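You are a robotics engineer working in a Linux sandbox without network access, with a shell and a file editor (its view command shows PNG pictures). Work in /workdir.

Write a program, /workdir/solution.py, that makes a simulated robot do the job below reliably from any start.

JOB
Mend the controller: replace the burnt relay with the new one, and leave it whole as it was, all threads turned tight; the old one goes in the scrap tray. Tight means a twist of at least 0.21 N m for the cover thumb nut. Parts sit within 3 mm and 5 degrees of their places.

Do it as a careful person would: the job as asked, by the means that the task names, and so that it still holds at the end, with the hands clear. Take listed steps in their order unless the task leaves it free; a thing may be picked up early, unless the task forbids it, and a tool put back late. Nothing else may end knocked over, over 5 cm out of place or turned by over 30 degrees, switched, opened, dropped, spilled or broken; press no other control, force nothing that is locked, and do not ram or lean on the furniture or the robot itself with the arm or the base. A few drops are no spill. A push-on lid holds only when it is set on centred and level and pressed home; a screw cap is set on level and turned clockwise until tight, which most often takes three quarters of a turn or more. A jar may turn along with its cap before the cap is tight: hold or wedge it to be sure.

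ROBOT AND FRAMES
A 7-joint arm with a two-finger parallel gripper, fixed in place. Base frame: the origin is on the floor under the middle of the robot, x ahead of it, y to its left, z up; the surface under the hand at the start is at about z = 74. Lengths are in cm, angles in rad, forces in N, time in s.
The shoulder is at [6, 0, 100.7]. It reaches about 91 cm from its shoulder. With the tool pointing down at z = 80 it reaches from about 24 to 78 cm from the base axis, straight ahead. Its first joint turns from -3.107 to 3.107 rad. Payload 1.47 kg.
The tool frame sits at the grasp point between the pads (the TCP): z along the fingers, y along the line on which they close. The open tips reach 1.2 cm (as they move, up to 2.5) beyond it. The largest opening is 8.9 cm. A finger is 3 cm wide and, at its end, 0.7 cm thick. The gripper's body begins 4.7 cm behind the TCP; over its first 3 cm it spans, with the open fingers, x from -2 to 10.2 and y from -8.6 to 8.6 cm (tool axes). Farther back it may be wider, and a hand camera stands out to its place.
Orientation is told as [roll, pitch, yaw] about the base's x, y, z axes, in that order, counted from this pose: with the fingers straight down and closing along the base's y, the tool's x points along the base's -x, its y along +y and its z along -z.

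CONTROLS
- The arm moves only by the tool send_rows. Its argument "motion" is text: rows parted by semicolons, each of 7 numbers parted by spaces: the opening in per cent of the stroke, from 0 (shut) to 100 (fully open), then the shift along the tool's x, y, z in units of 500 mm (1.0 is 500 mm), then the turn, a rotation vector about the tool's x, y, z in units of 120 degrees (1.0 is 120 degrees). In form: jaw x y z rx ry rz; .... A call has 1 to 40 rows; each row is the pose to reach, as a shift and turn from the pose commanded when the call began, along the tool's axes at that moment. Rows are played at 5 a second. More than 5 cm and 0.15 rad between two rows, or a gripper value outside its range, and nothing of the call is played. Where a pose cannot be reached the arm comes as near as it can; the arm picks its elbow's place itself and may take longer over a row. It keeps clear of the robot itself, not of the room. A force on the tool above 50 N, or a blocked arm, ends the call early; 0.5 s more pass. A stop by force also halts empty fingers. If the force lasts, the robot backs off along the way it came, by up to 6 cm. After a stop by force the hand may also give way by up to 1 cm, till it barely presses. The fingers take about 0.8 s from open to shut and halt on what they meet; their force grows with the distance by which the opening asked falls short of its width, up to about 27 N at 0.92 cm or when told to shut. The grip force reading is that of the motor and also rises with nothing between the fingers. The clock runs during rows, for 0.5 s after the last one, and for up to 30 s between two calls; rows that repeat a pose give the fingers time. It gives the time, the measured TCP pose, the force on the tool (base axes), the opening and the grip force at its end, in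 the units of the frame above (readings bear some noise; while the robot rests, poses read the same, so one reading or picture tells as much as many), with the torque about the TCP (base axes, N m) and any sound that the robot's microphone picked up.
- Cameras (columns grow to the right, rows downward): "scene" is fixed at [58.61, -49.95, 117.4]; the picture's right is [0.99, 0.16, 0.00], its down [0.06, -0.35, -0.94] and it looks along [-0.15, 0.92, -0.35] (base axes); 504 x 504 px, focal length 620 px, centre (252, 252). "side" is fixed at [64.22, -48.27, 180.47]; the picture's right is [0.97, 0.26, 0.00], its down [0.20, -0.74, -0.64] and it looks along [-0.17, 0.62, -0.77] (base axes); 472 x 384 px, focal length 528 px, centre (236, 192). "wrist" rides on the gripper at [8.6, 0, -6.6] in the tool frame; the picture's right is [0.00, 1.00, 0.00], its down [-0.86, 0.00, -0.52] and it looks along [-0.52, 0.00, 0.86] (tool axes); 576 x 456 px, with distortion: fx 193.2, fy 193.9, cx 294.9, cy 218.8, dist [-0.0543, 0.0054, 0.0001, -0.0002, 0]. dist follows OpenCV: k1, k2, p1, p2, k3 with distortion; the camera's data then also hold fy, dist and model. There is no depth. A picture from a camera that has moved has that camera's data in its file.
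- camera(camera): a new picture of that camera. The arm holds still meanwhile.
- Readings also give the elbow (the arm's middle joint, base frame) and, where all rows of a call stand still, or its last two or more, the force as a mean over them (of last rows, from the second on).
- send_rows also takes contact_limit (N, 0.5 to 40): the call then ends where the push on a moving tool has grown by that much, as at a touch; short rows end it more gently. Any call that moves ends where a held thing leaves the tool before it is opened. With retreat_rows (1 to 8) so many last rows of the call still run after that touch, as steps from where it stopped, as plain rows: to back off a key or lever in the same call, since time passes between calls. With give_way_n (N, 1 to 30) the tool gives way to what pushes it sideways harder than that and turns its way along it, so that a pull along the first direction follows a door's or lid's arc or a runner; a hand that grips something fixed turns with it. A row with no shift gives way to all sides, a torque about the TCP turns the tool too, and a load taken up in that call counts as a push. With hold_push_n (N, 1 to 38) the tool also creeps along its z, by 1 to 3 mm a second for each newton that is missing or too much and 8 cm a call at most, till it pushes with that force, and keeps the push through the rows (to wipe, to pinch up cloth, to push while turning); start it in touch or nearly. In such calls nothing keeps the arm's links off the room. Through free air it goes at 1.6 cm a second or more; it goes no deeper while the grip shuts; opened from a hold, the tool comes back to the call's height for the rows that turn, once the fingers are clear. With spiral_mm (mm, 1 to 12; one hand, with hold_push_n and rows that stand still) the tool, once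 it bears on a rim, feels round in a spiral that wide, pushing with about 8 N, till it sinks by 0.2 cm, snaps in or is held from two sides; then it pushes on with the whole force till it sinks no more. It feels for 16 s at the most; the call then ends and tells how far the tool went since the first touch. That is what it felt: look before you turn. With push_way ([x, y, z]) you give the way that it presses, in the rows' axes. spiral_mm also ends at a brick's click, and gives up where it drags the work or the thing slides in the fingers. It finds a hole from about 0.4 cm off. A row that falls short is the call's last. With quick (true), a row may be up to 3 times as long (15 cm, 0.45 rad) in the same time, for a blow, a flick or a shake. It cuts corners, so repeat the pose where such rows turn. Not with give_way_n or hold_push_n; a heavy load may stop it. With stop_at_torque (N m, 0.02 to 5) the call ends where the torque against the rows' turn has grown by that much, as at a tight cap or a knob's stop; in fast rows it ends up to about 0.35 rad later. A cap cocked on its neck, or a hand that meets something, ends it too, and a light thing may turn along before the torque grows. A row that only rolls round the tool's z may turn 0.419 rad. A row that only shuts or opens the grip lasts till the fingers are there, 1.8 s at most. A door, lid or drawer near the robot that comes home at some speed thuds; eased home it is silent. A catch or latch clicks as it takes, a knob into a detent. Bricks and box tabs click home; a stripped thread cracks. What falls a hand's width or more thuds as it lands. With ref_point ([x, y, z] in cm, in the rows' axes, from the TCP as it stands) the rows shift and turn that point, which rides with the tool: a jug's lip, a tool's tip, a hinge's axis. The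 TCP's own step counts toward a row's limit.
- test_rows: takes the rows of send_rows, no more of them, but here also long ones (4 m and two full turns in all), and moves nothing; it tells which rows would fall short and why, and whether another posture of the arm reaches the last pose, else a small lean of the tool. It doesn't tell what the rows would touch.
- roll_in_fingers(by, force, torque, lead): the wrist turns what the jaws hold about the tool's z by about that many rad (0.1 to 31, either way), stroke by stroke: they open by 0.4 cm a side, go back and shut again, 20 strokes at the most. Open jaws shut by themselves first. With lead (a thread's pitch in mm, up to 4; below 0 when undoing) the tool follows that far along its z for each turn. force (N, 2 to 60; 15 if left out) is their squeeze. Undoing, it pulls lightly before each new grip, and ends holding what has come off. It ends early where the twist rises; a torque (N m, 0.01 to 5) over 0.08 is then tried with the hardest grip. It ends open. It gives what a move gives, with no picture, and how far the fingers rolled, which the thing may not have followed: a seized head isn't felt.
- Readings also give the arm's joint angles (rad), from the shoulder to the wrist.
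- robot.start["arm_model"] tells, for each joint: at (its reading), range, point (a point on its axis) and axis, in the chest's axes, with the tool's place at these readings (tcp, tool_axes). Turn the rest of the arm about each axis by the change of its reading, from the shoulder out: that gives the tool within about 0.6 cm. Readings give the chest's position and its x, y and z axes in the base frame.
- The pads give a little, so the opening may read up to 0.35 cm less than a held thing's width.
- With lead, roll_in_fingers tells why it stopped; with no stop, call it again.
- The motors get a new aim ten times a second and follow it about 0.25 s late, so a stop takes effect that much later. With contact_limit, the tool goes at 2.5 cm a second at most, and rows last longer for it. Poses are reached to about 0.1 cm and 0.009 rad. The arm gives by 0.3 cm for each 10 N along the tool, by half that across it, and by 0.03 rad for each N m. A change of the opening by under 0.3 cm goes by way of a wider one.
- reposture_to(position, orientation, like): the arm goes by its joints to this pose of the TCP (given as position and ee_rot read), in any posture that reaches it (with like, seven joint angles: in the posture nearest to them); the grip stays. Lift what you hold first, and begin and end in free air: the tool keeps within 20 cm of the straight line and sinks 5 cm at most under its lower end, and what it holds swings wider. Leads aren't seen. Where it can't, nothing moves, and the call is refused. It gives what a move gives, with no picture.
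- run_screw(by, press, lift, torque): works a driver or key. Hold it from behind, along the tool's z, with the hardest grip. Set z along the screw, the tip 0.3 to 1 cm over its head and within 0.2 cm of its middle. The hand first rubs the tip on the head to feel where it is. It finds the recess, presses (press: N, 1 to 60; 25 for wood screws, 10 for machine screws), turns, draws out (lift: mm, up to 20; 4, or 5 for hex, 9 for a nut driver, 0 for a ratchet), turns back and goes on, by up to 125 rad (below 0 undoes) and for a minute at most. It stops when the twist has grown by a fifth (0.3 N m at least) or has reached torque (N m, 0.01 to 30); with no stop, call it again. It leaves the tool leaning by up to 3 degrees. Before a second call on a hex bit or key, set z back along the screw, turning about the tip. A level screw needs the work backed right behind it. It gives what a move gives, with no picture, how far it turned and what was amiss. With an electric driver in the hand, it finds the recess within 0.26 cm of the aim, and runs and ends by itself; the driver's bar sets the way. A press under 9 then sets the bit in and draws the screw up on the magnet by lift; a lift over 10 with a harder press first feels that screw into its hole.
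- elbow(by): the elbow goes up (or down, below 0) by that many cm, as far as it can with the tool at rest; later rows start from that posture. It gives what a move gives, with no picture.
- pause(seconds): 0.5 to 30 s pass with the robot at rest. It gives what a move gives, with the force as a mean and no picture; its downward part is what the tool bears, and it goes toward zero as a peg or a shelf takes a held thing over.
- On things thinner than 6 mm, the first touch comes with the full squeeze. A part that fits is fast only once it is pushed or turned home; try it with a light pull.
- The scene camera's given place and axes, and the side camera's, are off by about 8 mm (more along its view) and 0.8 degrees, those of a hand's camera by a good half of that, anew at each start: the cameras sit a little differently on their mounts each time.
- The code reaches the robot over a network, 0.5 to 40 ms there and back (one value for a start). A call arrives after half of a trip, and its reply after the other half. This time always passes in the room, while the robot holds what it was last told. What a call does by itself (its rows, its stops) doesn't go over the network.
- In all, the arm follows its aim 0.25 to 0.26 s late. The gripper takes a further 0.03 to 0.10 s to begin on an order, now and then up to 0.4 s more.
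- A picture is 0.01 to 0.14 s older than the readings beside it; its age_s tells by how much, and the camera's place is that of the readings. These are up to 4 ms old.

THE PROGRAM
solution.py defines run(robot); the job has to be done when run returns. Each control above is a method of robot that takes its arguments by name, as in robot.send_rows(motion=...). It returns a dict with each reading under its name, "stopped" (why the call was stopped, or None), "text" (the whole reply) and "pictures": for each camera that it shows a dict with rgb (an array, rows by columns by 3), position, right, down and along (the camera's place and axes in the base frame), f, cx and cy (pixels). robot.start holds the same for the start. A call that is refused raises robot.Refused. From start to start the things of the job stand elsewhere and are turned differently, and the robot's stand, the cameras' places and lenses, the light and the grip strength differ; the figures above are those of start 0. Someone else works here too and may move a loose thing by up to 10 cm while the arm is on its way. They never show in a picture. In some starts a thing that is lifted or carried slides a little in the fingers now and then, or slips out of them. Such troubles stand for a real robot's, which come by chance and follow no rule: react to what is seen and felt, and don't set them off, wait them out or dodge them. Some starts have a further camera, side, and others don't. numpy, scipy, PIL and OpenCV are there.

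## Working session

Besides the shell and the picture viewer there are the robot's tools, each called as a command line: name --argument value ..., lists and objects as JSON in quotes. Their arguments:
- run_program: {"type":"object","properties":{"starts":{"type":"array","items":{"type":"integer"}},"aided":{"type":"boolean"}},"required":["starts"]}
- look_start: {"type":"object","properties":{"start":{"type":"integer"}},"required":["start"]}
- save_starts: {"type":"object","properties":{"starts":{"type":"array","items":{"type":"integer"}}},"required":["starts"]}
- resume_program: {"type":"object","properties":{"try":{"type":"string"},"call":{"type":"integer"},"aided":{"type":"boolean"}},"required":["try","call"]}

Start 0 reads:
t: 0.0
position: [15.58, 34.85, 106.35]
ee_rot: [0.0, 0.0, 0.0]
ft_force: [1.1, -0.2, 1.0]
moment: [0.0, 0.03, 0.02]
gripper_width: 8.87
finger_force: 0.2
joint angles: [1.283, -0.398, 0.016, 2.155, 0.005, 1.386, -1.845]
elbow: [3.97, -6.17, 129.7]
chest position: [0.01, -0.01, 100.69]
chest axes: [[1.0, 0.0, 0.0], [0.0, 1.0, 0.0], [0.0, 0.0, 1.0]]
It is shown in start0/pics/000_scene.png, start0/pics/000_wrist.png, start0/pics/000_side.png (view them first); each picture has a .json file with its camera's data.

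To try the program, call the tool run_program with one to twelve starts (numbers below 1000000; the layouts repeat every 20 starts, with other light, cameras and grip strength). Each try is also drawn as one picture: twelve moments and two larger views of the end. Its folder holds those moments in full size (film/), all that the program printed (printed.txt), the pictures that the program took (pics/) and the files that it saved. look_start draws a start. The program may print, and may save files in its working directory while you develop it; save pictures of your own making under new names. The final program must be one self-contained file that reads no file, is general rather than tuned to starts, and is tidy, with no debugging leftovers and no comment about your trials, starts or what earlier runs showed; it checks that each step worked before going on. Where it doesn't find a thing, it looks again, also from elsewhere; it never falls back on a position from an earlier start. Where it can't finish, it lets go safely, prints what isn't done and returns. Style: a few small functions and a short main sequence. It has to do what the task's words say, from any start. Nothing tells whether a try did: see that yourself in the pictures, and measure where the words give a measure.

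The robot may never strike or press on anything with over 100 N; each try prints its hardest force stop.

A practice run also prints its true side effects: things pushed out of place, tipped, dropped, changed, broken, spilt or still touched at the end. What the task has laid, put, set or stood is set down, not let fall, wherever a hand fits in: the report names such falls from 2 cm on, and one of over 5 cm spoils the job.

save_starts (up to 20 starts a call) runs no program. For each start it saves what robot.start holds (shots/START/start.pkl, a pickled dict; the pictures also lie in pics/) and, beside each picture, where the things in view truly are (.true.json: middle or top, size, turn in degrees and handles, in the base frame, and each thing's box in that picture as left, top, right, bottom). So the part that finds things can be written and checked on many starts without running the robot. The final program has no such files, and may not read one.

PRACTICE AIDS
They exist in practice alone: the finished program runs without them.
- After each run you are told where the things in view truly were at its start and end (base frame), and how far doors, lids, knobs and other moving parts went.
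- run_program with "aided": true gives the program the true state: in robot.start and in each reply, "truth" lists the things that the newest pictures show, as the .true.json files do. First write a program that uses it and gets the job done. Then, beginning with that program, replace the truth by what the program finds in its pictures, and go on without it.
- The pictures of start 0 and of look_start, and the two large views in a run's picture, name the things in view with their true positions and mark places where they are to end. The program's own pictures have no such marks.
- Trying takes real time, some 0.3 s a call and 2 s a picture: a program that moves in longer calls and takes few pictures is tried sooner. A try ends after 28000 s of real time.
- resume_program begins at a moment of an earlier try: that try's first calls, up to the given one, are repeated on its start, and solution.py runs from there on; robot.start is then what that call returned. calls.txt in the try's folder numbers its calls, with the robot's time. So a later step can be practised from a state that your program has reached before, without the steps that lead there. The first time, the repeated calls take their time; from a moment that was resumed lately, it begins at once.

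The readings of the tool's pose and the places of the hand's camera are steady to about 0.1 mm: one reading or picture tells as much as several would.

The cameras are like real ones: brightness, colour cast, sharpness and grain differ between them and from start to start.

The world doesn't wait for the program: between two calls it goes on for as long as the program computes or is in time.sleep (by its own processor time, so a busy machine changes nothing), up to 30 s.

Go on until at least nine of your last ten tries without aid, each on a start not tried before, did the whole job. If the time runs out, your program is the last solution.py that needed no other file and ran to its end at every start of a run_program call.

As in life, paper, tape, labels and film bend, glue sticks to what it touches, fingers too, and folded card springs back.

```bash
cd /workdir; ls -laR . | head -50; cat start0/pics/*.json
```

```text
.:
total 16
drwxr-xr-x  4 agent agent 4096 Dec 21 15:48 .
drwxr-xr-x 22 root  root  4096 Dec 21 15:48 ..
drwxr-xr-x  2 agent agent 4096 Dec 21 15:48 pics
drwxr-xr-x  3 agent agent 4096 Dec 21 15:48 start0

./pics:
total 8
drwxr-xr-x 2 agent agent 4096 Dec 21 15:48 .
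drwxr-xr-x 4 agent agent 4096 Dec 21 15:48 ..

./start0:
total 12
drwxr-xr-x 3 agent agent 4096 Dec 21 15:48 .
drwxr-xr-x 4 agent agent 4096 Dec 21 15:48 ..
drwxr-xr-x 2 agent agent 4096 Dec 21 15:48 pics

./start0/pics:
total 1024
drwxr-xr-x 2 agent agent   4096 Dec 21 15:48 .
drwxr-xr-x 3 agent agent   4096 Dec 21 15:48 ..
-rw-r--r-- 1 agent agent    195 Jan  1  1970 000_scene.json
-rw-r--r-- 1 agent agent 384411 Jan  1  1970 000_scene.png
-rw-r--r-- 1 agent agent    195 Jan  1  1970 000_side.json
-rw-r--r-- 1 agent agent 270377 Jan  1  1970 000_side.png
-rw-r--r-- 1 agent agent    271 Jan  1  1970 000_wrist.json
-rw-r--r-- 1 agent agent 368281 Jan  1  1970 000_wrist.png
{"position": [58.61, -49.95, 117.4], "right": [0.9875, 0.1574, 0.0], "down": [0.0552, -0.3466, -0.9364], "along": [-0.1473, 0.9247, -0.3509], "f": 620.3, "cx": 252.0, "cy": 252.0, "age_s": 0.044}{"position": [64.22, -48.27, 180.47], "right": [0.9661, 0.2581, 0.0], "down": [0.198, -0.7412, -0.6414], "along": [-0.1655, 0.6197, -0.7672], "f": 527.5, "cx": 236.0, "cy": 192.0, "age_s": 0.031}{"position": [6.94, 34.86, 112.92], "right": [0.0003, 1.0, -0.0002], "down": [0.8554, -0.0002, 0.518], "along": [0.518, -0.0003, -0.8554], "f": 193.2, "cx": 294.9, "cy": 218.8, "fy": 193.9, "dist": [-0.0543, 0.0054, 0.0001, -0.0002, 0], "model": "radial", "age_s": 0.049}
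```

View /workdir/start0/pics/000_scene.png

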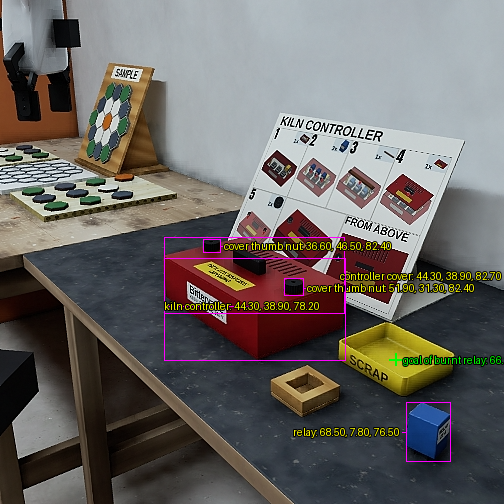

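View /workdir/start0/pics/000_wrist.png

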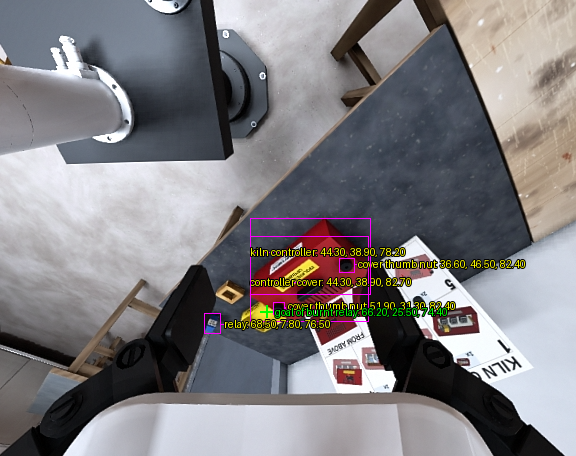

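View /workdir/start0/pics/000_side.png

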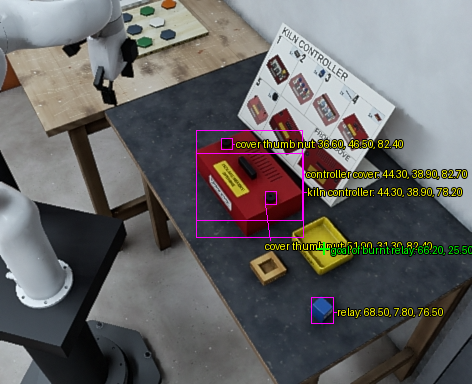

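save_starts --starts '[0,1,2,3,4,5,6,7,8,9,10,11,12,13,14,15,16,17,18,19]'

```text
shots/0: start.pkl, pics/000_scene.true.json, pics/000_wrist.true.json, pics/000_side.true.json
shots/1: start.pkl, pics/000_scene.true.json, pics/000_wrist.true.json, pics/000_side.true.json
shots/2: start.pkl, pics/000_scene.true.json, pics/000_wrist.true.json, pics/000_side.true.json
shots/3: start.pkl, pics/000_scene.true.json, pics/000_wrist.true.json, pics/000_side.true.json
shots/4: start.pkl, pics/000_scene.true.json, pics/000_wrist.true.json, pics/000_side.true.json
shots/5: start.pkl, pics/000_scene.true.json, pics/000_wrist.true.json, pics/000_side.true.json
shots/6: start.pkl, pics/000_scene.true.json, pics/000_wrist.true.json, pics/000_side.true.json
shots/7: start.pkl, pics/000_scene.true.json, pics/000_wrist.true.json, pics/000_side.true.json
shots/8: start.pkl, pics/000_scene.true.json, pics/000_wrist.true.json, pics/000_side.true.json
shots/9: start.pkl, pics/000_scene.true.json, pics/000_wrist.true.json, pics/000_side.true.json
shots/10: start.pkl, pics/000_scene.true.json, pics/000_wrist.true.json, pics/000_side.true.json
shots/11: start.pkl, pics/000_scene.true.json, pics/000_wrist.true.json, pics/000_side.true.json
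shots/12: start.pkl, pics/000_scene.true.json, pics/000_wrist.true.json, pics/000_side.true.json
shots/13: start.pkl, pics/000_scene.true.json, pics/000_wrist.true.json, pics/000_side.true.json
shots/14: start.pkl, pics/000_scene.true.json, pics/000_wrist.true.json, pics/000_side.true.json
shots/15: start.pkl, pics/000_scene.true.json, pics/000_wrist.true.json, pics/000_side.true.json
shots/16: start.pkl, pics/000_scene.true.json, pics/000_wrist.true.json, pics/000_side.true.json
shots/17: start.pkl, pics/000_scene.true.json, pics/000_wrist.true.json, pics/000_side.true.json
shots/18: start.pkl, pics/000_scene.true.json, pics/000_wrist.true.json, pics/000_side.true.json
shots/19: start.pkl, pics/000_scene.true.json, pics/000_wrist.true.json, pics/000_side.true.json
```

```bash
cd /workdir; ls; ls -R shots/0; cat shots/0/pics/*.true.json; nproc; free -g; python3 -c "import cv2,scipy,numpy;print(cv2.__version__,scipy.__version__,numpy.__version__)"; pip list 2>/dev/null
```

```text
pics
shots
start0
shots/0:
pics
start.pkl

shots/0/pics:
000_scene.json
000_scene.png
000_scene.true.json
000_side.json
000_side.png
000_side.true.json
000_wrist.json
000_wrist.png
000_wrist.true.json
{"time_s": 0.0, "things": [{"name": "controller cover", "centre": [44.3, 38.9, 82.7], "size": [26.0, 16.0, 2.7], "yaw": -45.0, "tilt": 0, "foot_top_z": [81.4, 84.1], "box": [164, 237, 344, 313]}, {"name": "relay", "centre": [68.5, 7.8, 76.5], "size": [2.8, 3.4, 5.0], "yaw": 57.0, "tilt": 0, "foot_top_z": [74.0, 79.0], "box": [406, 402, 450, 461]}, {"name": "cover thumb nut", "centre": [36.6, 46.5, 82.4], "size": [2.8, 2.8, 1.4], "yaw": -45.0, "tilt": 0, "foot_top_z": [81.7, 83.1], "box": [203, 239, 220, 252]}, {"name": "cover thumb nut", "centre": [51.9, 31.3, 82.4], "size": [2.8, 2.8, 1.4], "yaw":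 -45.0, "tilt": 0, "foot_top_z": [81.7, 83.1], "box": [284, 278, 303, 295]}, {"name": "scrap tray", "top": [66.2, 25.5, 74.4], "size": [10.8, 8.8], "yaw": -45.0}, {"name": "kiln controller", "centre": [44.3, 38.9, 78.2], "size": [26.0, 16.0, 8.4], "yaw": -45.0, "tilt": 0, "foot_top_z": [74.0, 82.4], "box": [164, 258, 345, 360]}]}{"time_s": 0.0, "things": [{"name": "controller cover", "centre": [44.3, 38.9, 82.7], "size": [26.0, 16.0, 2.7], "yaw": -45.0, "tilt": 0, "foot_top_z": [81.4, 84.1], "box": [196, 130, 302, 220]}, {"name": "relay", "centre": [68.5, 7.8, 76.5], "size": [2.8, 3.4, 5.0], "yaw": 57.0, "tilt": 0, "foot_top_z": [74.0, 79.0], "box": [311, 297, 333, 323]}, {"name": "cover thumb nut", "centre": [36.6, 46.5, 82.4], "size": [2.8, 2.8, 1.4], "yaw": -45.0, "tilt": 0, "foot_top_z": [81.7, 83.1], "box": [221, 138, 232, 149]}, {"name": "cover thumb nut", "centre": [51.9, 31.3, 82.4], "size": [2.8, 2.8, 1.4], "yaw": -45.0, "tilt": 0, "foot_top_z": [81.7, 83.1], "box": [265, 191, 276, 204]}, {"name": "scrap tray", "top": [66.2, 25.5, 74.4], "size": [10.8, 8.8], "yaw": -45.0}, {"name": "kiln controller", "centre": [44.3, 38.9, 78.2], "size": [26.0, 16.0, 8.4], "yaw": -45.0, "tilt": 0, "foot_top_z": [74.0, 82.4], "box": [196, 153, 303, 237]}]}{"time_s": 0.0, "things": [{"name": "controller cover", "centre": [44.3, 38.9, 82.7], "size": [26.0, 16.0, 2.7], "yaw": -45.0, "tilt": 0, "foot_top_z": [81.4, 84.1], "box": [250, 236, 368, 321]}, {"name": "relay", "centre": [68.5, 7.8, 76.5], "size": [2.8, 3.4, 5.0], "yaw": 57.0, "tilt": 0, "foot_top_z": [74.0, 79.0], "box": [204, 313, 220, 333]}, {"name": "cover thumb nut", "centre": [36.6, 46.5, 82.4], "size": [2.8, 2.8, 1.4], "yaw": -45.0, "tilt": 0, "foot_top_z": [81.7, 83.1], "box": [339, 258, 354, 272]}, {"name": "cover thumb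 nut", "centre": [51.9, 31.3, 82.4], "size": [2.8, 2.8, 1.4], "yaw": -45.0, "tilt": 0, "foot_top_z": [81.7, 83.1], "box": [273, 302, 284, 314]}, {"name": "scrap tray", "top": [66.2, 25.5, 74.4], "size": [10.8, 8.8], "yaw": -45.0}, {"name": "kiln controller", "centre": [44.3, 38.9, 78.2], "size": [26.0, 16.0, 8.4], "yaw": -45.0, "tilt": 0, "foot_top_z": [74.0, 82.4], "box": [250, 218, 370, 294]}]}2
               total        used        free      shared  buff/cache   available
Mem:               3           0           3           0           0           3
Swap:              0           0           0
4.12.0 1.16.1 2.3.5
```

```bash
cd /workdir; cat > sum.py <<'E'
import json,pickle,numpy as np,cv2,glob
for s in range(20):
    st=pickle.load(open(f'shots/{s}/start.pkl','rb'))
    th={}
    seen=[]
    for c in ['scene','side','wrist']:
        for t in json.load(open(f'shots/{s}/pics/000_{c}.true.json'))['things']:
            k=(t['name'],tuple(t.get('centre',t.get('top'))))
            th[k]=t
    print(s,st['position'],st['ee_rot'],list(st['pictures']),st.get('chest_position'))
    for k,t in sorted(th.items()): print('    ',k,t['size'],t['yaw'],t.get('foot_top_z'))
print(st.keys())
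for k,v in st.items():
    if k!='pictures': print(k,v)
for c in ['scene','side','wrist']:
    ims=[cv2.imread(f'shots/{s}/pics/000_{c}.png') for s in range(20)]
    ims=[cv2.resize(i,(480,int(480*i.shape[0]/i.shape[1]))) for i in ims]
    h=max(i.shape[0] for i in ims)
    ims=[np.pad(i,((0,h-i.shape[0]),(0,0),(0,0))) for i in ims]
    for p in range(2):
        sub=ims[p*12:p*12+12]
        rows=[np.hstack(sub[i:i+4]) for i in range(0,len(sub),4)]
        cv2.imwrite(f'/tmp/m_{c}{p}.jpg',np.vstack(rows))
E
python3 sum.py
```

```text
0 [15.58, 34.85, 106.35] [0.0, 0.0, 0.0] ['scene', 'wrist', 'side'] None
     ('controller cover', (44.3, 38.9, 82.7)) [26.0, 16.0, 2.7] -45.0 [81.4, 84.1]
     ('cover thumb nut', (36.6, 46.5, 82.4)) [2.8, 2.8, 1.4] -45.0 [81.7, 83.1]
     ('cover thumb nut', (51.9, 31.3, 82.4)) [2.8, 2.8, 1.4] -45.0 [81.7, 83.1]
     ('kiln controller', (44.3, 38.9, 78.2)) [26.0, 16.0, 8.4] -45.0 [74.0, 82.4]
     ('relay', (68.5, 7.8, 76.5)) [2.8, 3.4, 5.0] 57.0 [74.0, 79.0]
     ('scrap tray', (66.2, 25.5, 74.4)) [10.8, 8.8] -45.0 None
1 [11.72, 40.0, 101.69] [0.0, 0.0, 0.0] ['scene', 'wrist', 'side'] None
     ('controller cover', (40.7, 35.4, 82.7)) [26.0, 16.0, 2.7] -45.0 [81.4, 84.1]
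     ('cover thumb nut', (33.1, 43.0, 82.4)) [2.8, 2.8, 1.4] -45.0 [81.7, 83.1]
     ('cover thumb nut', (48.4, 27.7, 82.4)) [2.8, 2.8, 1.4] -45.0 [81.7, 83.1]
     ('kiln controller', (40.7, 35.4, 78.2)) [26.0, 16.0, 8.4] -45.0 [74.0, 82.4]
     ('relay', (60.5, 4.7, 76.5)) [2.8, 3.4, 5.0] -7.0 [74.0, 79.0]
     ('scrap tray', (62.6, 21.9, 74.4)) [10.8, 8.8] -45.0 None
2 [23.75, 28.7, 102.79] [0.0, 0.0, 0.0] ['scene', 'wrist', 'side'] None
     ('controller cover', (37.2, 38.9, 82.7)) [26.0, 16.0, 2.7] -45.0 [81.4, 84.1]
     ('cover thumb nut', (29.6, 46.5, 82.4)) [2.8, 2.8, 1.4] -45.0 [81.7, 83.1]
     ('cover thumb nut', (44.8, 31.3, 82.4)) [2.8, 2.8, 1.4] -45.0 [81.7, 83.1]
     ('kiln controller', (37.2, 38.9, 78.2)) [26.0, 16.0, 8.4] -45.0 [74.0, 82.4]
     ('relay', (36.6, 18.9, 76.5)) [2.8, 3.4, 5.0] 129.0 [74.0, 79.0]
     ('scrap tray', (59.1, 25.5, 74.4)) [10.8, 8.8] -45.0 None
     ('spares holder', (47.8, 16.3, 75.1)) [6.0, 6.0, 2.2] -45.0 [74.0, 76.2]
3 [37.53, 29.84, 110.29] [0.0, 0.0, 0.0] ['scene', 'wrist', 'side'] None
     ('controller cover', (37.2, 38.9, 82.7)) [26.0, 16.0, 2.7] -45.0 [81.4, 84.1]
     ('cover thumb nut', (29.6, 46.5, 82.4)) [2.8, 2.8, 1.4] -45.0 [81.7, 83.1]
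     ('cover thumb nut', (44.8, 31.3, 82.4)) [2.8, 2.8, 1.4] -45.0 [81.7, 83.1]
     ('kiln controller', (37.2, 38.9, 78.2)) [26.0, 16.0, 8.4] -45.0 [74.0, 82.4]
     ('leaflet', (48.9, 59.1, 87.3)) [42.0, 19.3, 26.5] -53.0 [74.0, 100.5]
     ('relay', (46.8, 8.6, 76.5)) [2.8, 3.4, 5.0] 54.0 [74.0, 79.0]
     ('scrap tray', (59.1, 25.5, 74.4)) [10.8, 8.8] -45.0 None
     ('scrap tray', (59.1, 25.5, 75.5)) [12.0, 10.0, 3.0] -45.0 [74.0, 77.0]
     ('spares holder', (47.8, 16.3, 75.1)) [6.0, 6.0, 2.2] -45.0 [74.0, 76.2]
4 [38.66, 6.34, 109.21] [0.0, 0.0, 0.0] ['scene', 'wrist', 'side'] None
     ('controller cover', (40.7, 42.4, 82.7)) [26.0, 16.0, 2.7] -45.0 [81.4, 84.1]
     ('cover thumb nut', (33.1, 50.1, 82.4)) [2.8, 2.8, 1.4] -45.0 [81.7, 83.1]
     ('cover thumb nut', (48.4, 34.8, 82.4)) [2.8, 2.8, 1.4] -45.0 [81.7, 83.1]
     ('relay', (41.7, 19.7, 76.5)) [2.8, 3.4, 5.0] 162.0 [74.0, 79.0]
     ('scrap tray', (62.6, 29.0, 74.4)) [10.8, 8.8] -45.0 None
     ('spares holder', (51.3, 19.8, 75.1)) [6.0, 6.0, 2.2] -45.0 [74.0, 76.2]
5 [35.85, 23.59, 109.74] [0.0, 0.0, 0.0] ['scene', 'wrist', 'side'] None
     ('controller cover', (37.2, 38.9, 82.7)) [26.0, 16.0, 2.7] -45.0 [81.4, 84.1]
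     ('cover thumb nut', (29.6, 46.5, 82.4)) [2.8, 2.8, 1.4] -45.0 [81.7, 83.1]
     ('cover thumb nut', (44.8, 31.3, 82.4)) [2.8, 2.8, 1.4] -45.0 [81.7, 83.1]
     ('kiln controller', (37.2, 38.9, 78.2)) [26.0, 16.0, 8.4] -45.0 [74.0, 82.4]
     ('leaflet', (60.0, 48.3, 87.3)) [42.0, 19.3, 26.5] -46.0 [74.0, 100.5]
     ('relay', (56.3, 8.5, 76.5)) [2.8, 3.4, 5.0] -8.0 [74.0, 79.0]
     ('scrap tray', (59.1, 25.5, 74.4)) [10.8, 8.8] -45.0 None
     ('scrap tray', (59.1, 25.5, 75.5)) [12.0, 10.0, 3.0] -45.0 [74.0, 77.0]
     ('spares holder', (47.8, 16.3, 75.1)) [6.0, 6.0, 2.2] -45.0 [74.0, 76.2]
6 [43.12, 26.0, 104.36] [0.0, 0.0, 0.0] ['scene', 'wrist', 'side'] None
     ('controller cover', (44.3, 46.0, 82.7)) [26.0, 16.0, 2.7] -45.0 [81.4, 84.1]
     ('cover thumb nut', (36.6, 53.6, 82.4)) [2.8, 2.8, 1.4] -45.0 [81.7, 83.1]
     ('cover thumb nut', (51.9, 38.3, 82.4)) [2.8, 2.8, 1.4] -45.0 [81.7, 83.1]
     ('kiln controller', (44.3, 46.0, 78.2)) [26.0, 16.0, 8.4] -45.0 [74.0, 82.4]
     ('relay', (64.2, 21.2, 76.5)) [2.8, 3.4, 5.0] -70.0 [74.0, 79.0]
     ('scrap tray', (66.2, 32.5, 74.4)) [10.8, 8.8] -45.0 None
     ('scrap tray', (66.2, 32.5, 75.5)) [12.0, 10.0, 3.0] -45.0 [74.0, 77.0]
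     ('spares holder', (54.9, 23.3, 75.1)) [6.0, 6.0, 2.2] -45.0 [74.0, 76.2]
7 [18.29, 44.73, 105.04] [0.0, 0.0, 0.0] ['scene', 'wrist', 'side'] None
     ('controller cover', (40.7, 35.4, 82.7)) [26.0, 16.0, 2.7] -45.0 [81.4, 84.1]
     ('cover thumb nut', (33.1, 43.0, 82.4)) [2.8, 2.8, 1.4] -45.0 [81.7, 83.1]
     ('cover thumb nut', (48.4, 27.7, 82.4)) [2.8, 2.8, 1.4] -45.0 [81.7, 83.1]
     ('kiln controller', (40.7, 35.4, 78.2)) [26.0, 16.0, 8.4] -45.0 [74.0, 82.4]
     ('leaflet', (48.3, 61.3, 87.3)) [42.0, 19.3, 26.5] -40.0 [74.0, 100.5]
     ('relay', (36.2, 20.2, 76.5)) [2.8, 3.4, 5.0] 132.0 [74.0, 79.0]
     ('scrap tray', (62.6, 21.9, 74.4)) [10.8, 8.8] -45.0 None
8 [14.93, 40.88, 108.73] [0.0, 0.0, 0.0] ['scene', 'wrist', 'side'] None
     ('controller cover', (47.8, 28.3, 82.7)) [26.0, 16.0, 2.7] -45.0 [81.4, 84.1]
     ('cover thumb nut', (40.2, 35.9, 82.4)) [2.8, 2.8, 1.4] -45.0 [81.7, 83.1]
     ('cover thumb nut', (55.4, 20.6, 82.4)) [2.8, 2.8, 1.4] -45.0 [81.7, 83.1]
     ('relay', (41.0, 14.0, 76.5)) [2.8, 3.4, 5.0] -137.0 [74.0, 79.0]
     ('scrap tray', (69.7, 14.8, 74.4)) [10.8, 8.8] -45.0 None
9 [45.69, 7.3, 102.78] [0.0, 0.0, 0.0] ['scene', 'wrist', 'side'] None
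     ('controller cover', (37.2, 31.8, 82.7)) [26.0, 16.0, 2.7] -45.0 [81.4, 84.1]
     ('cover thumb nut', (29.6, 39.5, 82.4)) [2.8, 2.8, 1.4] -45.0 [81.7, 83.1]
     ('cover thumb nut', (44.8, 24.2, 82.4)) [2.8, 2.8, 1.4] -45.0 [81.7, 83.1]
     ('kiln controller', (37.2, 31.8, 78.2)) [26.0, 16.0, 8.4] -45.0 [74.0, 82.4]
     ('relay', (32.3, 15.4, 76.5)) [2.8, 3.4, 5.0] 47.0 [74.0, 79.0]
     ('scrap tray', (59.1, 18.4, 74.4)) [10.8, 8.8] -45.0 None
     ('scrap tray', (59.1, 18.4, 75.5)) [12.0, 10.0, 3.0] -45.0 [74.0, 77.0]
     ('spares holder', (47.8, 9.2, 75.1)) [6.0, 6.0, 2.2] -45.0 [74.0, 76.2]
10 [38.74, 5.68, 110.5] [0.0, 0.0, 0.0] ['scene', 'wrist', 'side'] None
     ('controller cover', (37.2, 38.9, 82.7)) [26.0, 16.0, 2.7] -45.0 [81.4, 84.1]
     ('cover thumb nut', (29.6, 46.5, 82.4)) [2.8, 2.8, 1.4] -45.0 [81.7, 83.1]
     ('cover thumb nut', (44.8, 31.3, 82.4)) [2.8, 2.8, 1.4] -45.0 [81.7, 83.1]
     ('relay', (62.6, 13.5, 76.5)) [2.8, 3.4, 5.0] -92.0 [74.0, 79.0]
     ('scrap tray', (59.1, 25.5, 74.4)) [10.8, 8.8] -45.0 None
     ('spares holder', (47.8, 16.3, 75.1)) [6.0, 6.0, 2.2] -45.0 [74.0, 76.2]
11 [43.2, 24.37, 110.57] [0.0, 0.0, 0.0] ['scene', 'wrist', 'side'] None
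     ('controller cover', (43.8, 1.2, 82.7)) [26.0, 16.0, 2.7] -90.0 [81.4, 84.1]
     ('cover thumb nut', (43.8, -9.6, 82.4)) [2.8, 2.8, 1.4] -90.0 [81.7, 83.1]
     ('cover thumb nut', (43.8, 12.0, 82.4)) [2.8, 2.8, 1.4] -90.0 [81.7, 83.1]
     ('kiln controller', (43.8, 1.2, 78.2)) [26.0, 16.0, 8.4] -90.0 [74.0, 82.4]
     ('leaflet', (68.6, 8.9, 87.3)) [42.0, 19.3, 26.5] -98.0 [74.0, 100.5]
     ('relay', (30.1, -30.6, 76.5)) [2.8, 3.4, 5.0] 180.0 [74.0, 79.0]
     ('scrap tray', (46.7, -21.9, 74.4)) [10.8, 8.8] -110.0 None
12 [43.66, 30.74, 100.86] [0.0, 0.0, 0.0] ['scene', 'wrist', 'side'] None
     ('controller cover', (44.3, 31.8, 82.7)) [26.0, 16.0, 2.7] -45.0 [81.4, 84.1]
     ('cover thumb nut', (36.6, 39.5, 82.4)) [2.8, 2.8, 1.4] -45.0 [81.7, 83.1]
     ('cover thumb nut', (51.9, 24.2, 82.4)) [2.8, 2.8, 1.4] -45.0 [81.7, 83.1]
     ('kiln controller', (44.3, 31.8, 78.2)) [26.0, 16.0, 8.4] -45.0 [74.0, 82.4]
     ('leaflet', (65.4, 43.7, 87.3)) [42.0, 19.3, 26.5] -48.0 [74.0, 100.5]
     ('relay', (42.2, 14.3, 76.5)) [2.8, 3.4, 5.0] -142.0 [74.0, 79.0]
     ('scrap tray', (66.2, 18.4, 74.4)) [10.8, 8.8] -45.0 None
     ('scrap tray', (66.2, 18.4, 75.5)) [12.0, 10.0, 3.0] -45.0 [74.0, 77.0]
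     ('spares holder', (54.9, 9.2, 75.1)) [6.0, 6.0, 2.2] -45.0 [74.0, 76.2]
13 [39.85, 9.77, 110.2] [0.0, 0.0, 0.0] ['scene', 'wrist', 'side'] None
     ('controller cover', (44.3, 31.8, 82.7)) [26.0, 16.0, 2.7] -45.0 [81.4, 84.1]
     ('cover thumb nut', (36.6, 39.5, 82.4)) [2.8, 2.8, 1.4] -45.0 [81.7, 83.1]
     ('cover thumb nut', (51.9, 24.2, 82.4)) [2.8, 2.8, 1.4] -45.0 [81.7, 83.1]
     ('kiln controller', (44.3, 31.8, 78.2)) [26.0, 16.0, 8.4] -45.0 [74.0, 82.4]
     ('relay', (42.7, 13.0, 76.5)) [2.8, 3.4, 5.0] -113.0 [74.0, 79.0]
     ('scrap tray', (62.6, 18.7, 74.4)) [10.8, 8.8] -107.0 None
     ('scrap tray', (62.6, 18.7, 75.5)) [12.0, 10.0, 3.0] -107.0 [74.0, 77.0]
     ('spares holder', (54.9, 9.2, 75.1)) [6.0, 6.0, 2.2] -45.0 [74.0, 76.2]
14 [23.7, 43.32, 106.25] [0.0, 0.0, 0.0] ['scene', 'wrist', 'side'] None
     ('controller cover', (37.2, 31.8, 82.7)) [26.0, 16.0, 2.7] -45.0 [81.4, 84.1]
     ('cover thumb nut', (29.6, 39.5, 82.4)) [2.8, 2.8, 1.4] -45.0 [81.7, 83.1]
     ('cover thumb nut', (44.8, 24.2, 82.4)) [2.8, 2.8, 1.4] -45.0 [81.7, 83.1]
     ('kiln controller', (37.2, 31.8, 78.2)) [26.0, 16.0, 8.4] -45.0 [74.0, 82.4]
     ('leaflet', (49.3, 53.7, 87.3)) [42.0, 19.3, 26.5] -57.0 [74.0, 100.5]
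     ('relay', (40.0, 6.8, 76.5)) [2.8, 3.4, 5.0] -179.0 [74.0, 79.0]
     ('scrap tray', (59.1, 18.4, 74.4)) [10.8, 8.8] -45.0 None
15 [45.21, 0.68, 109.79] [0.0, 0.0, 0.0] ['scene', 'wrist', 'side'] None
     ('controller cover', (33.7, 42.4, 82.7)) [26.0, 16.0, 2.7] -45.0 [81.4, 84.1]
     ('cover thumb nut', (26.0, 50.1, 82.4)) [2.8, 2.8, 1.4] -45.0 [81.7, 83.1]
     ('cover thumb nut', (41.3, 34.8, 82.4)) [2.8, 2.8, 1.4] -45.0 [81.7, 83.1]
     ('relay', (53.4, 13.6, 76.5)) [2.8, 3.4, 5.0] -44.0 [74.0, 79.0]
     ('scrap tray', (55.6, 29.0, 74.4)) [10.8, 8.8] -45.0 None
     ('spares holder', (44.3, 19.8, 75.1)) [6.0, 6.0, 2.2] -45.0 [74.0, 76.2]
16 [39.18, 0.64, 106.67] [0.0, 0.0, 0.0] ['scene', 'wrist', 'side'] None
     ('controller cover', (37.2, 31.8, 82.7)) [26.0, 16.0, 2.7] -45.0 [81.4, 84.1]
     ('cover thumb nut', (29.6, 39.5, 82.4)) [2.8, 2.8, 1.4] -45.0 [81.7, 83.1]
     ('cover thumb nut', (44.8, 24.2, 82.4)) [2.8, 2.8, 1.4] -45.0 [81.7, 83.1]
     ('kiln controller', (37.2, 31.8, 78.2)) [26.0, 16.0, 8.4] -45.0 [74.0, 82.4]
     ('relay', (66.7, 10.2, 76.5)) [2.8, 3.4, 5.0] 111.0 [74.0, 79.0]
     ('scrap tray', (59.1, 18.4, 74.4)) [10.8, 8.8] -45.0 None
     ('scrap tray', (59.1, 18.4, 75.5)) [12.0, 10.0, 3.0] -45.0 [74.0, 77.0]
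     ('spares holder', (47.8, 9.2, 75.1)) [6.0, 6.0, 2.2] -45.0 [74.0, 76.2]
17 [40.7, 34.54, 105.57] [0.0, 0.0, 0.0] ['scene', 'wrist', 'side'] None
     ('controller cover', (33.7, 35.4, 82.7)) [26.0, 16.0, 2.7] -45.0 [81.4, 84.1]
     ('cover thumb nut', (26.0, 43.0, 82.4)) [2.8, 2.8, 1.4] -45.0 [81.7, 83.1]
     ('cover thumb nut', (41.3, 27.7, 82.4)) [2.8, 2.8, 1.4] -45.0 [81.7, 83.1]
     ('kiln controller', (33.7, 35.4, 78.2)) [26.0, 16.0, 8.4] -45.0 [74.0, 82.4]
     ('leaflet', (60.2, 44.8, 87.3)) [42.0, 19.3, 26.5] -36.0 [74.0, 100.5]
     ('relay', (41.6, 7.0, 76.5)) [2.8, 3.4, 5.0] 48.0 [74.0, 79.0]
     ('scrap tray', (55.6, 21.9, 74.4)) [10.8, 8.8] -45.0 None
     ('scrap tray', (55.6, 21.9, 75.5)) [12.0, 10.0, 3.0] -45.0 [74.0, 77.0]
     ('spares holder', (44.3, 12.7, 75.1)) [6.0, 6.0, 2.2] -45.0 [74.0, 76.2]
18 [39.95, 35.41, 109.64] [0.0, 0.0, 0.0] ['scene', 'wrist', 'side'] None
     ('controller cover', (47.8, 35.4, 82.7)) [26.0, 16.0, 2.7] -45.0 [81.4, 84.1]
     ('cover thumb nut', (40.2, 43.0, 82.4)) [2.8, 2.8, 1.4] -45.0 [81.7, 83.1]
     ('cover thumb nut', (55.4, 27.7, 82.4)) [2.8, 2.8, 1.4] -45.0 [81.7, 83.1]
     ('kiln controller', (47.8, 35.4, 78.2)) [26.0, 16.0, 8.4] -45.0 [74.0, 82.4]
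     ('leaflet', (65.5, 56.4, 87.3)) [42.0, 19.3, 26.5] -39.0 [74.0, 100.5]
     ('relay', (53.8, 17.4, 75.7)) [2.8, 3.4, 5.0] -172.0 [74.0, 77.4]
     ('scrap tray', (66.1, 24.4, 74.4)) [10.8, 8.8] 42.0 None
     ('scrap tray', (66.1, 24.4, 75.5)) [12.0, 10.0, 3.0] 42.0 [74.0, 77.0]
19 [51.19, 0.41, 100.47] [0.0, 0.0, 0.0] ['scene', 'wrist', 'side'] None
     ('controller cover', (47.8, 35.4, 82.7)) [26.0, 16.0, 2.7] -45.0 [81.4, 84.1]
     ('cover thumb nut', (40.2, 43.0, 82.4)) [2.8, 2.8, 1.4] -45.0 [81.7, 83.1]
     ('cover thumb nut', (55.4, 27.7, 82.4)) [2.8, 2.8, 1.4] -45.0 [81.7, 83.1]
     ('kiln controller', (47.8, 35.4, 78.2)) [26.0, 16.0, 8.4] -45.0 [74.0, 82.4]
     ('relay', (67.4, 11.4, 76.5)) [2.8, 3.4, 5.0] -112.0 [74.0, 79.0]
     ('scrap tray', (69.7, 21.9, 74.4)) [10.8, 8.8] -45.0 None
     ('scrap tray', (69.7, 21.9, 75.5)) [12.0, 10.0, 3.0] -45.0 [74.0, 77.0]
     ('spares holder', (58.4, 12.7, 75.1)) [6.0, 6.0, 2.2] -45.0 [74.0, 76.2]
dict_keys(['stopped', 'text', 't', 'position', 'ee_rot', 'ft_force', 'moment', 'gripper_width', 'finger_force', 'joint angles', 'elbow', 'chest position', 'chest axes', 'pictures', 'arm_model'])
stopped None
text t: 0.0
position: [51.19, 0.41, 100.47]
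ee_rot: [0.0, 0.0, 0.0]
ft_force: [1.0, 0.0, -0.4]
moment: [0.01, 0.01, 0.0]
gripper_width: 8.87
finger_force: 0.1
joint angles: [1.646, -0.689, -1.299, 1.976, -0.668, 1.424, -2.604]
elbow: [12.36, -16.99, 124.18]
chest position: [0.01, -0.0, 100.72]
chest axes: [[1.0, 0.0, 0.0], [0.0, 1.0, 0.0], [0.0, 0.0, 1.0]]
t 0.0
position [51.19, 0.41, 100.47]
ee_rot [0.0, 0.0, 0.0]
ft_force [1.0, 0.0, -0.4]
moment [0.01, 0.01, 0.0]
gripper_width 8.87
finger_force 0.1
joint angles [1.646, -0.689, -1.299, 1.976, -0.668, 1.424, -2.604]
elbow [12.36, -16.99, 124.18]
chest position [0.01, -0.0, 100.72]
chest axes [[1.0, 0.0, 0.0], [0.0, 1.0, 0.0], [0.0, 0.0, 1.0]]
arm_model {'at': [1.64567, -0.68958, -1.29922, 1.97589, -0.66846, 1.42367, -2.6049], 'range': [[-3.05433, 3.05433], [-2.02458, 2.05949], [-3.05433, 3.05433], [-0.05236, 3.15905], [-3.05433, 3.05433], [-1.65806, 3.10669], [-3.05433, 3.05433]], 'point': [[6.0, 0.0, 0.0], [6.0, 0.0, 0.0], [7.39, -18.59, 22.61], [12.36, -17.13, 23.5], [44.69, -3.47, 24.47], [44.69, -3.47, 24.47], [51.22, 0.41, 14.77]], 'axis': [[0.0, 0.0, 1.0], [-0.9972, -0.0748, 0.0], [0.0476, -0.6344, 0.7715], [-0.323, 0.7211, 0.6129], [0.8499, 0.5059, -0.1473], [-0.5115, 0.8593, -0.0001], [-0.0005, -0.0005, -1.0]], 'slides': [False, False, False, False, False, False, False], 'tcp': [51.21, 0.41, -0.21], 'tool_axes': [[-1.0, -0.0002, 0.0005], [-0.0002, 1.0, -0.0005], [-0.0005, -0.0005, -1.0]]}
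```

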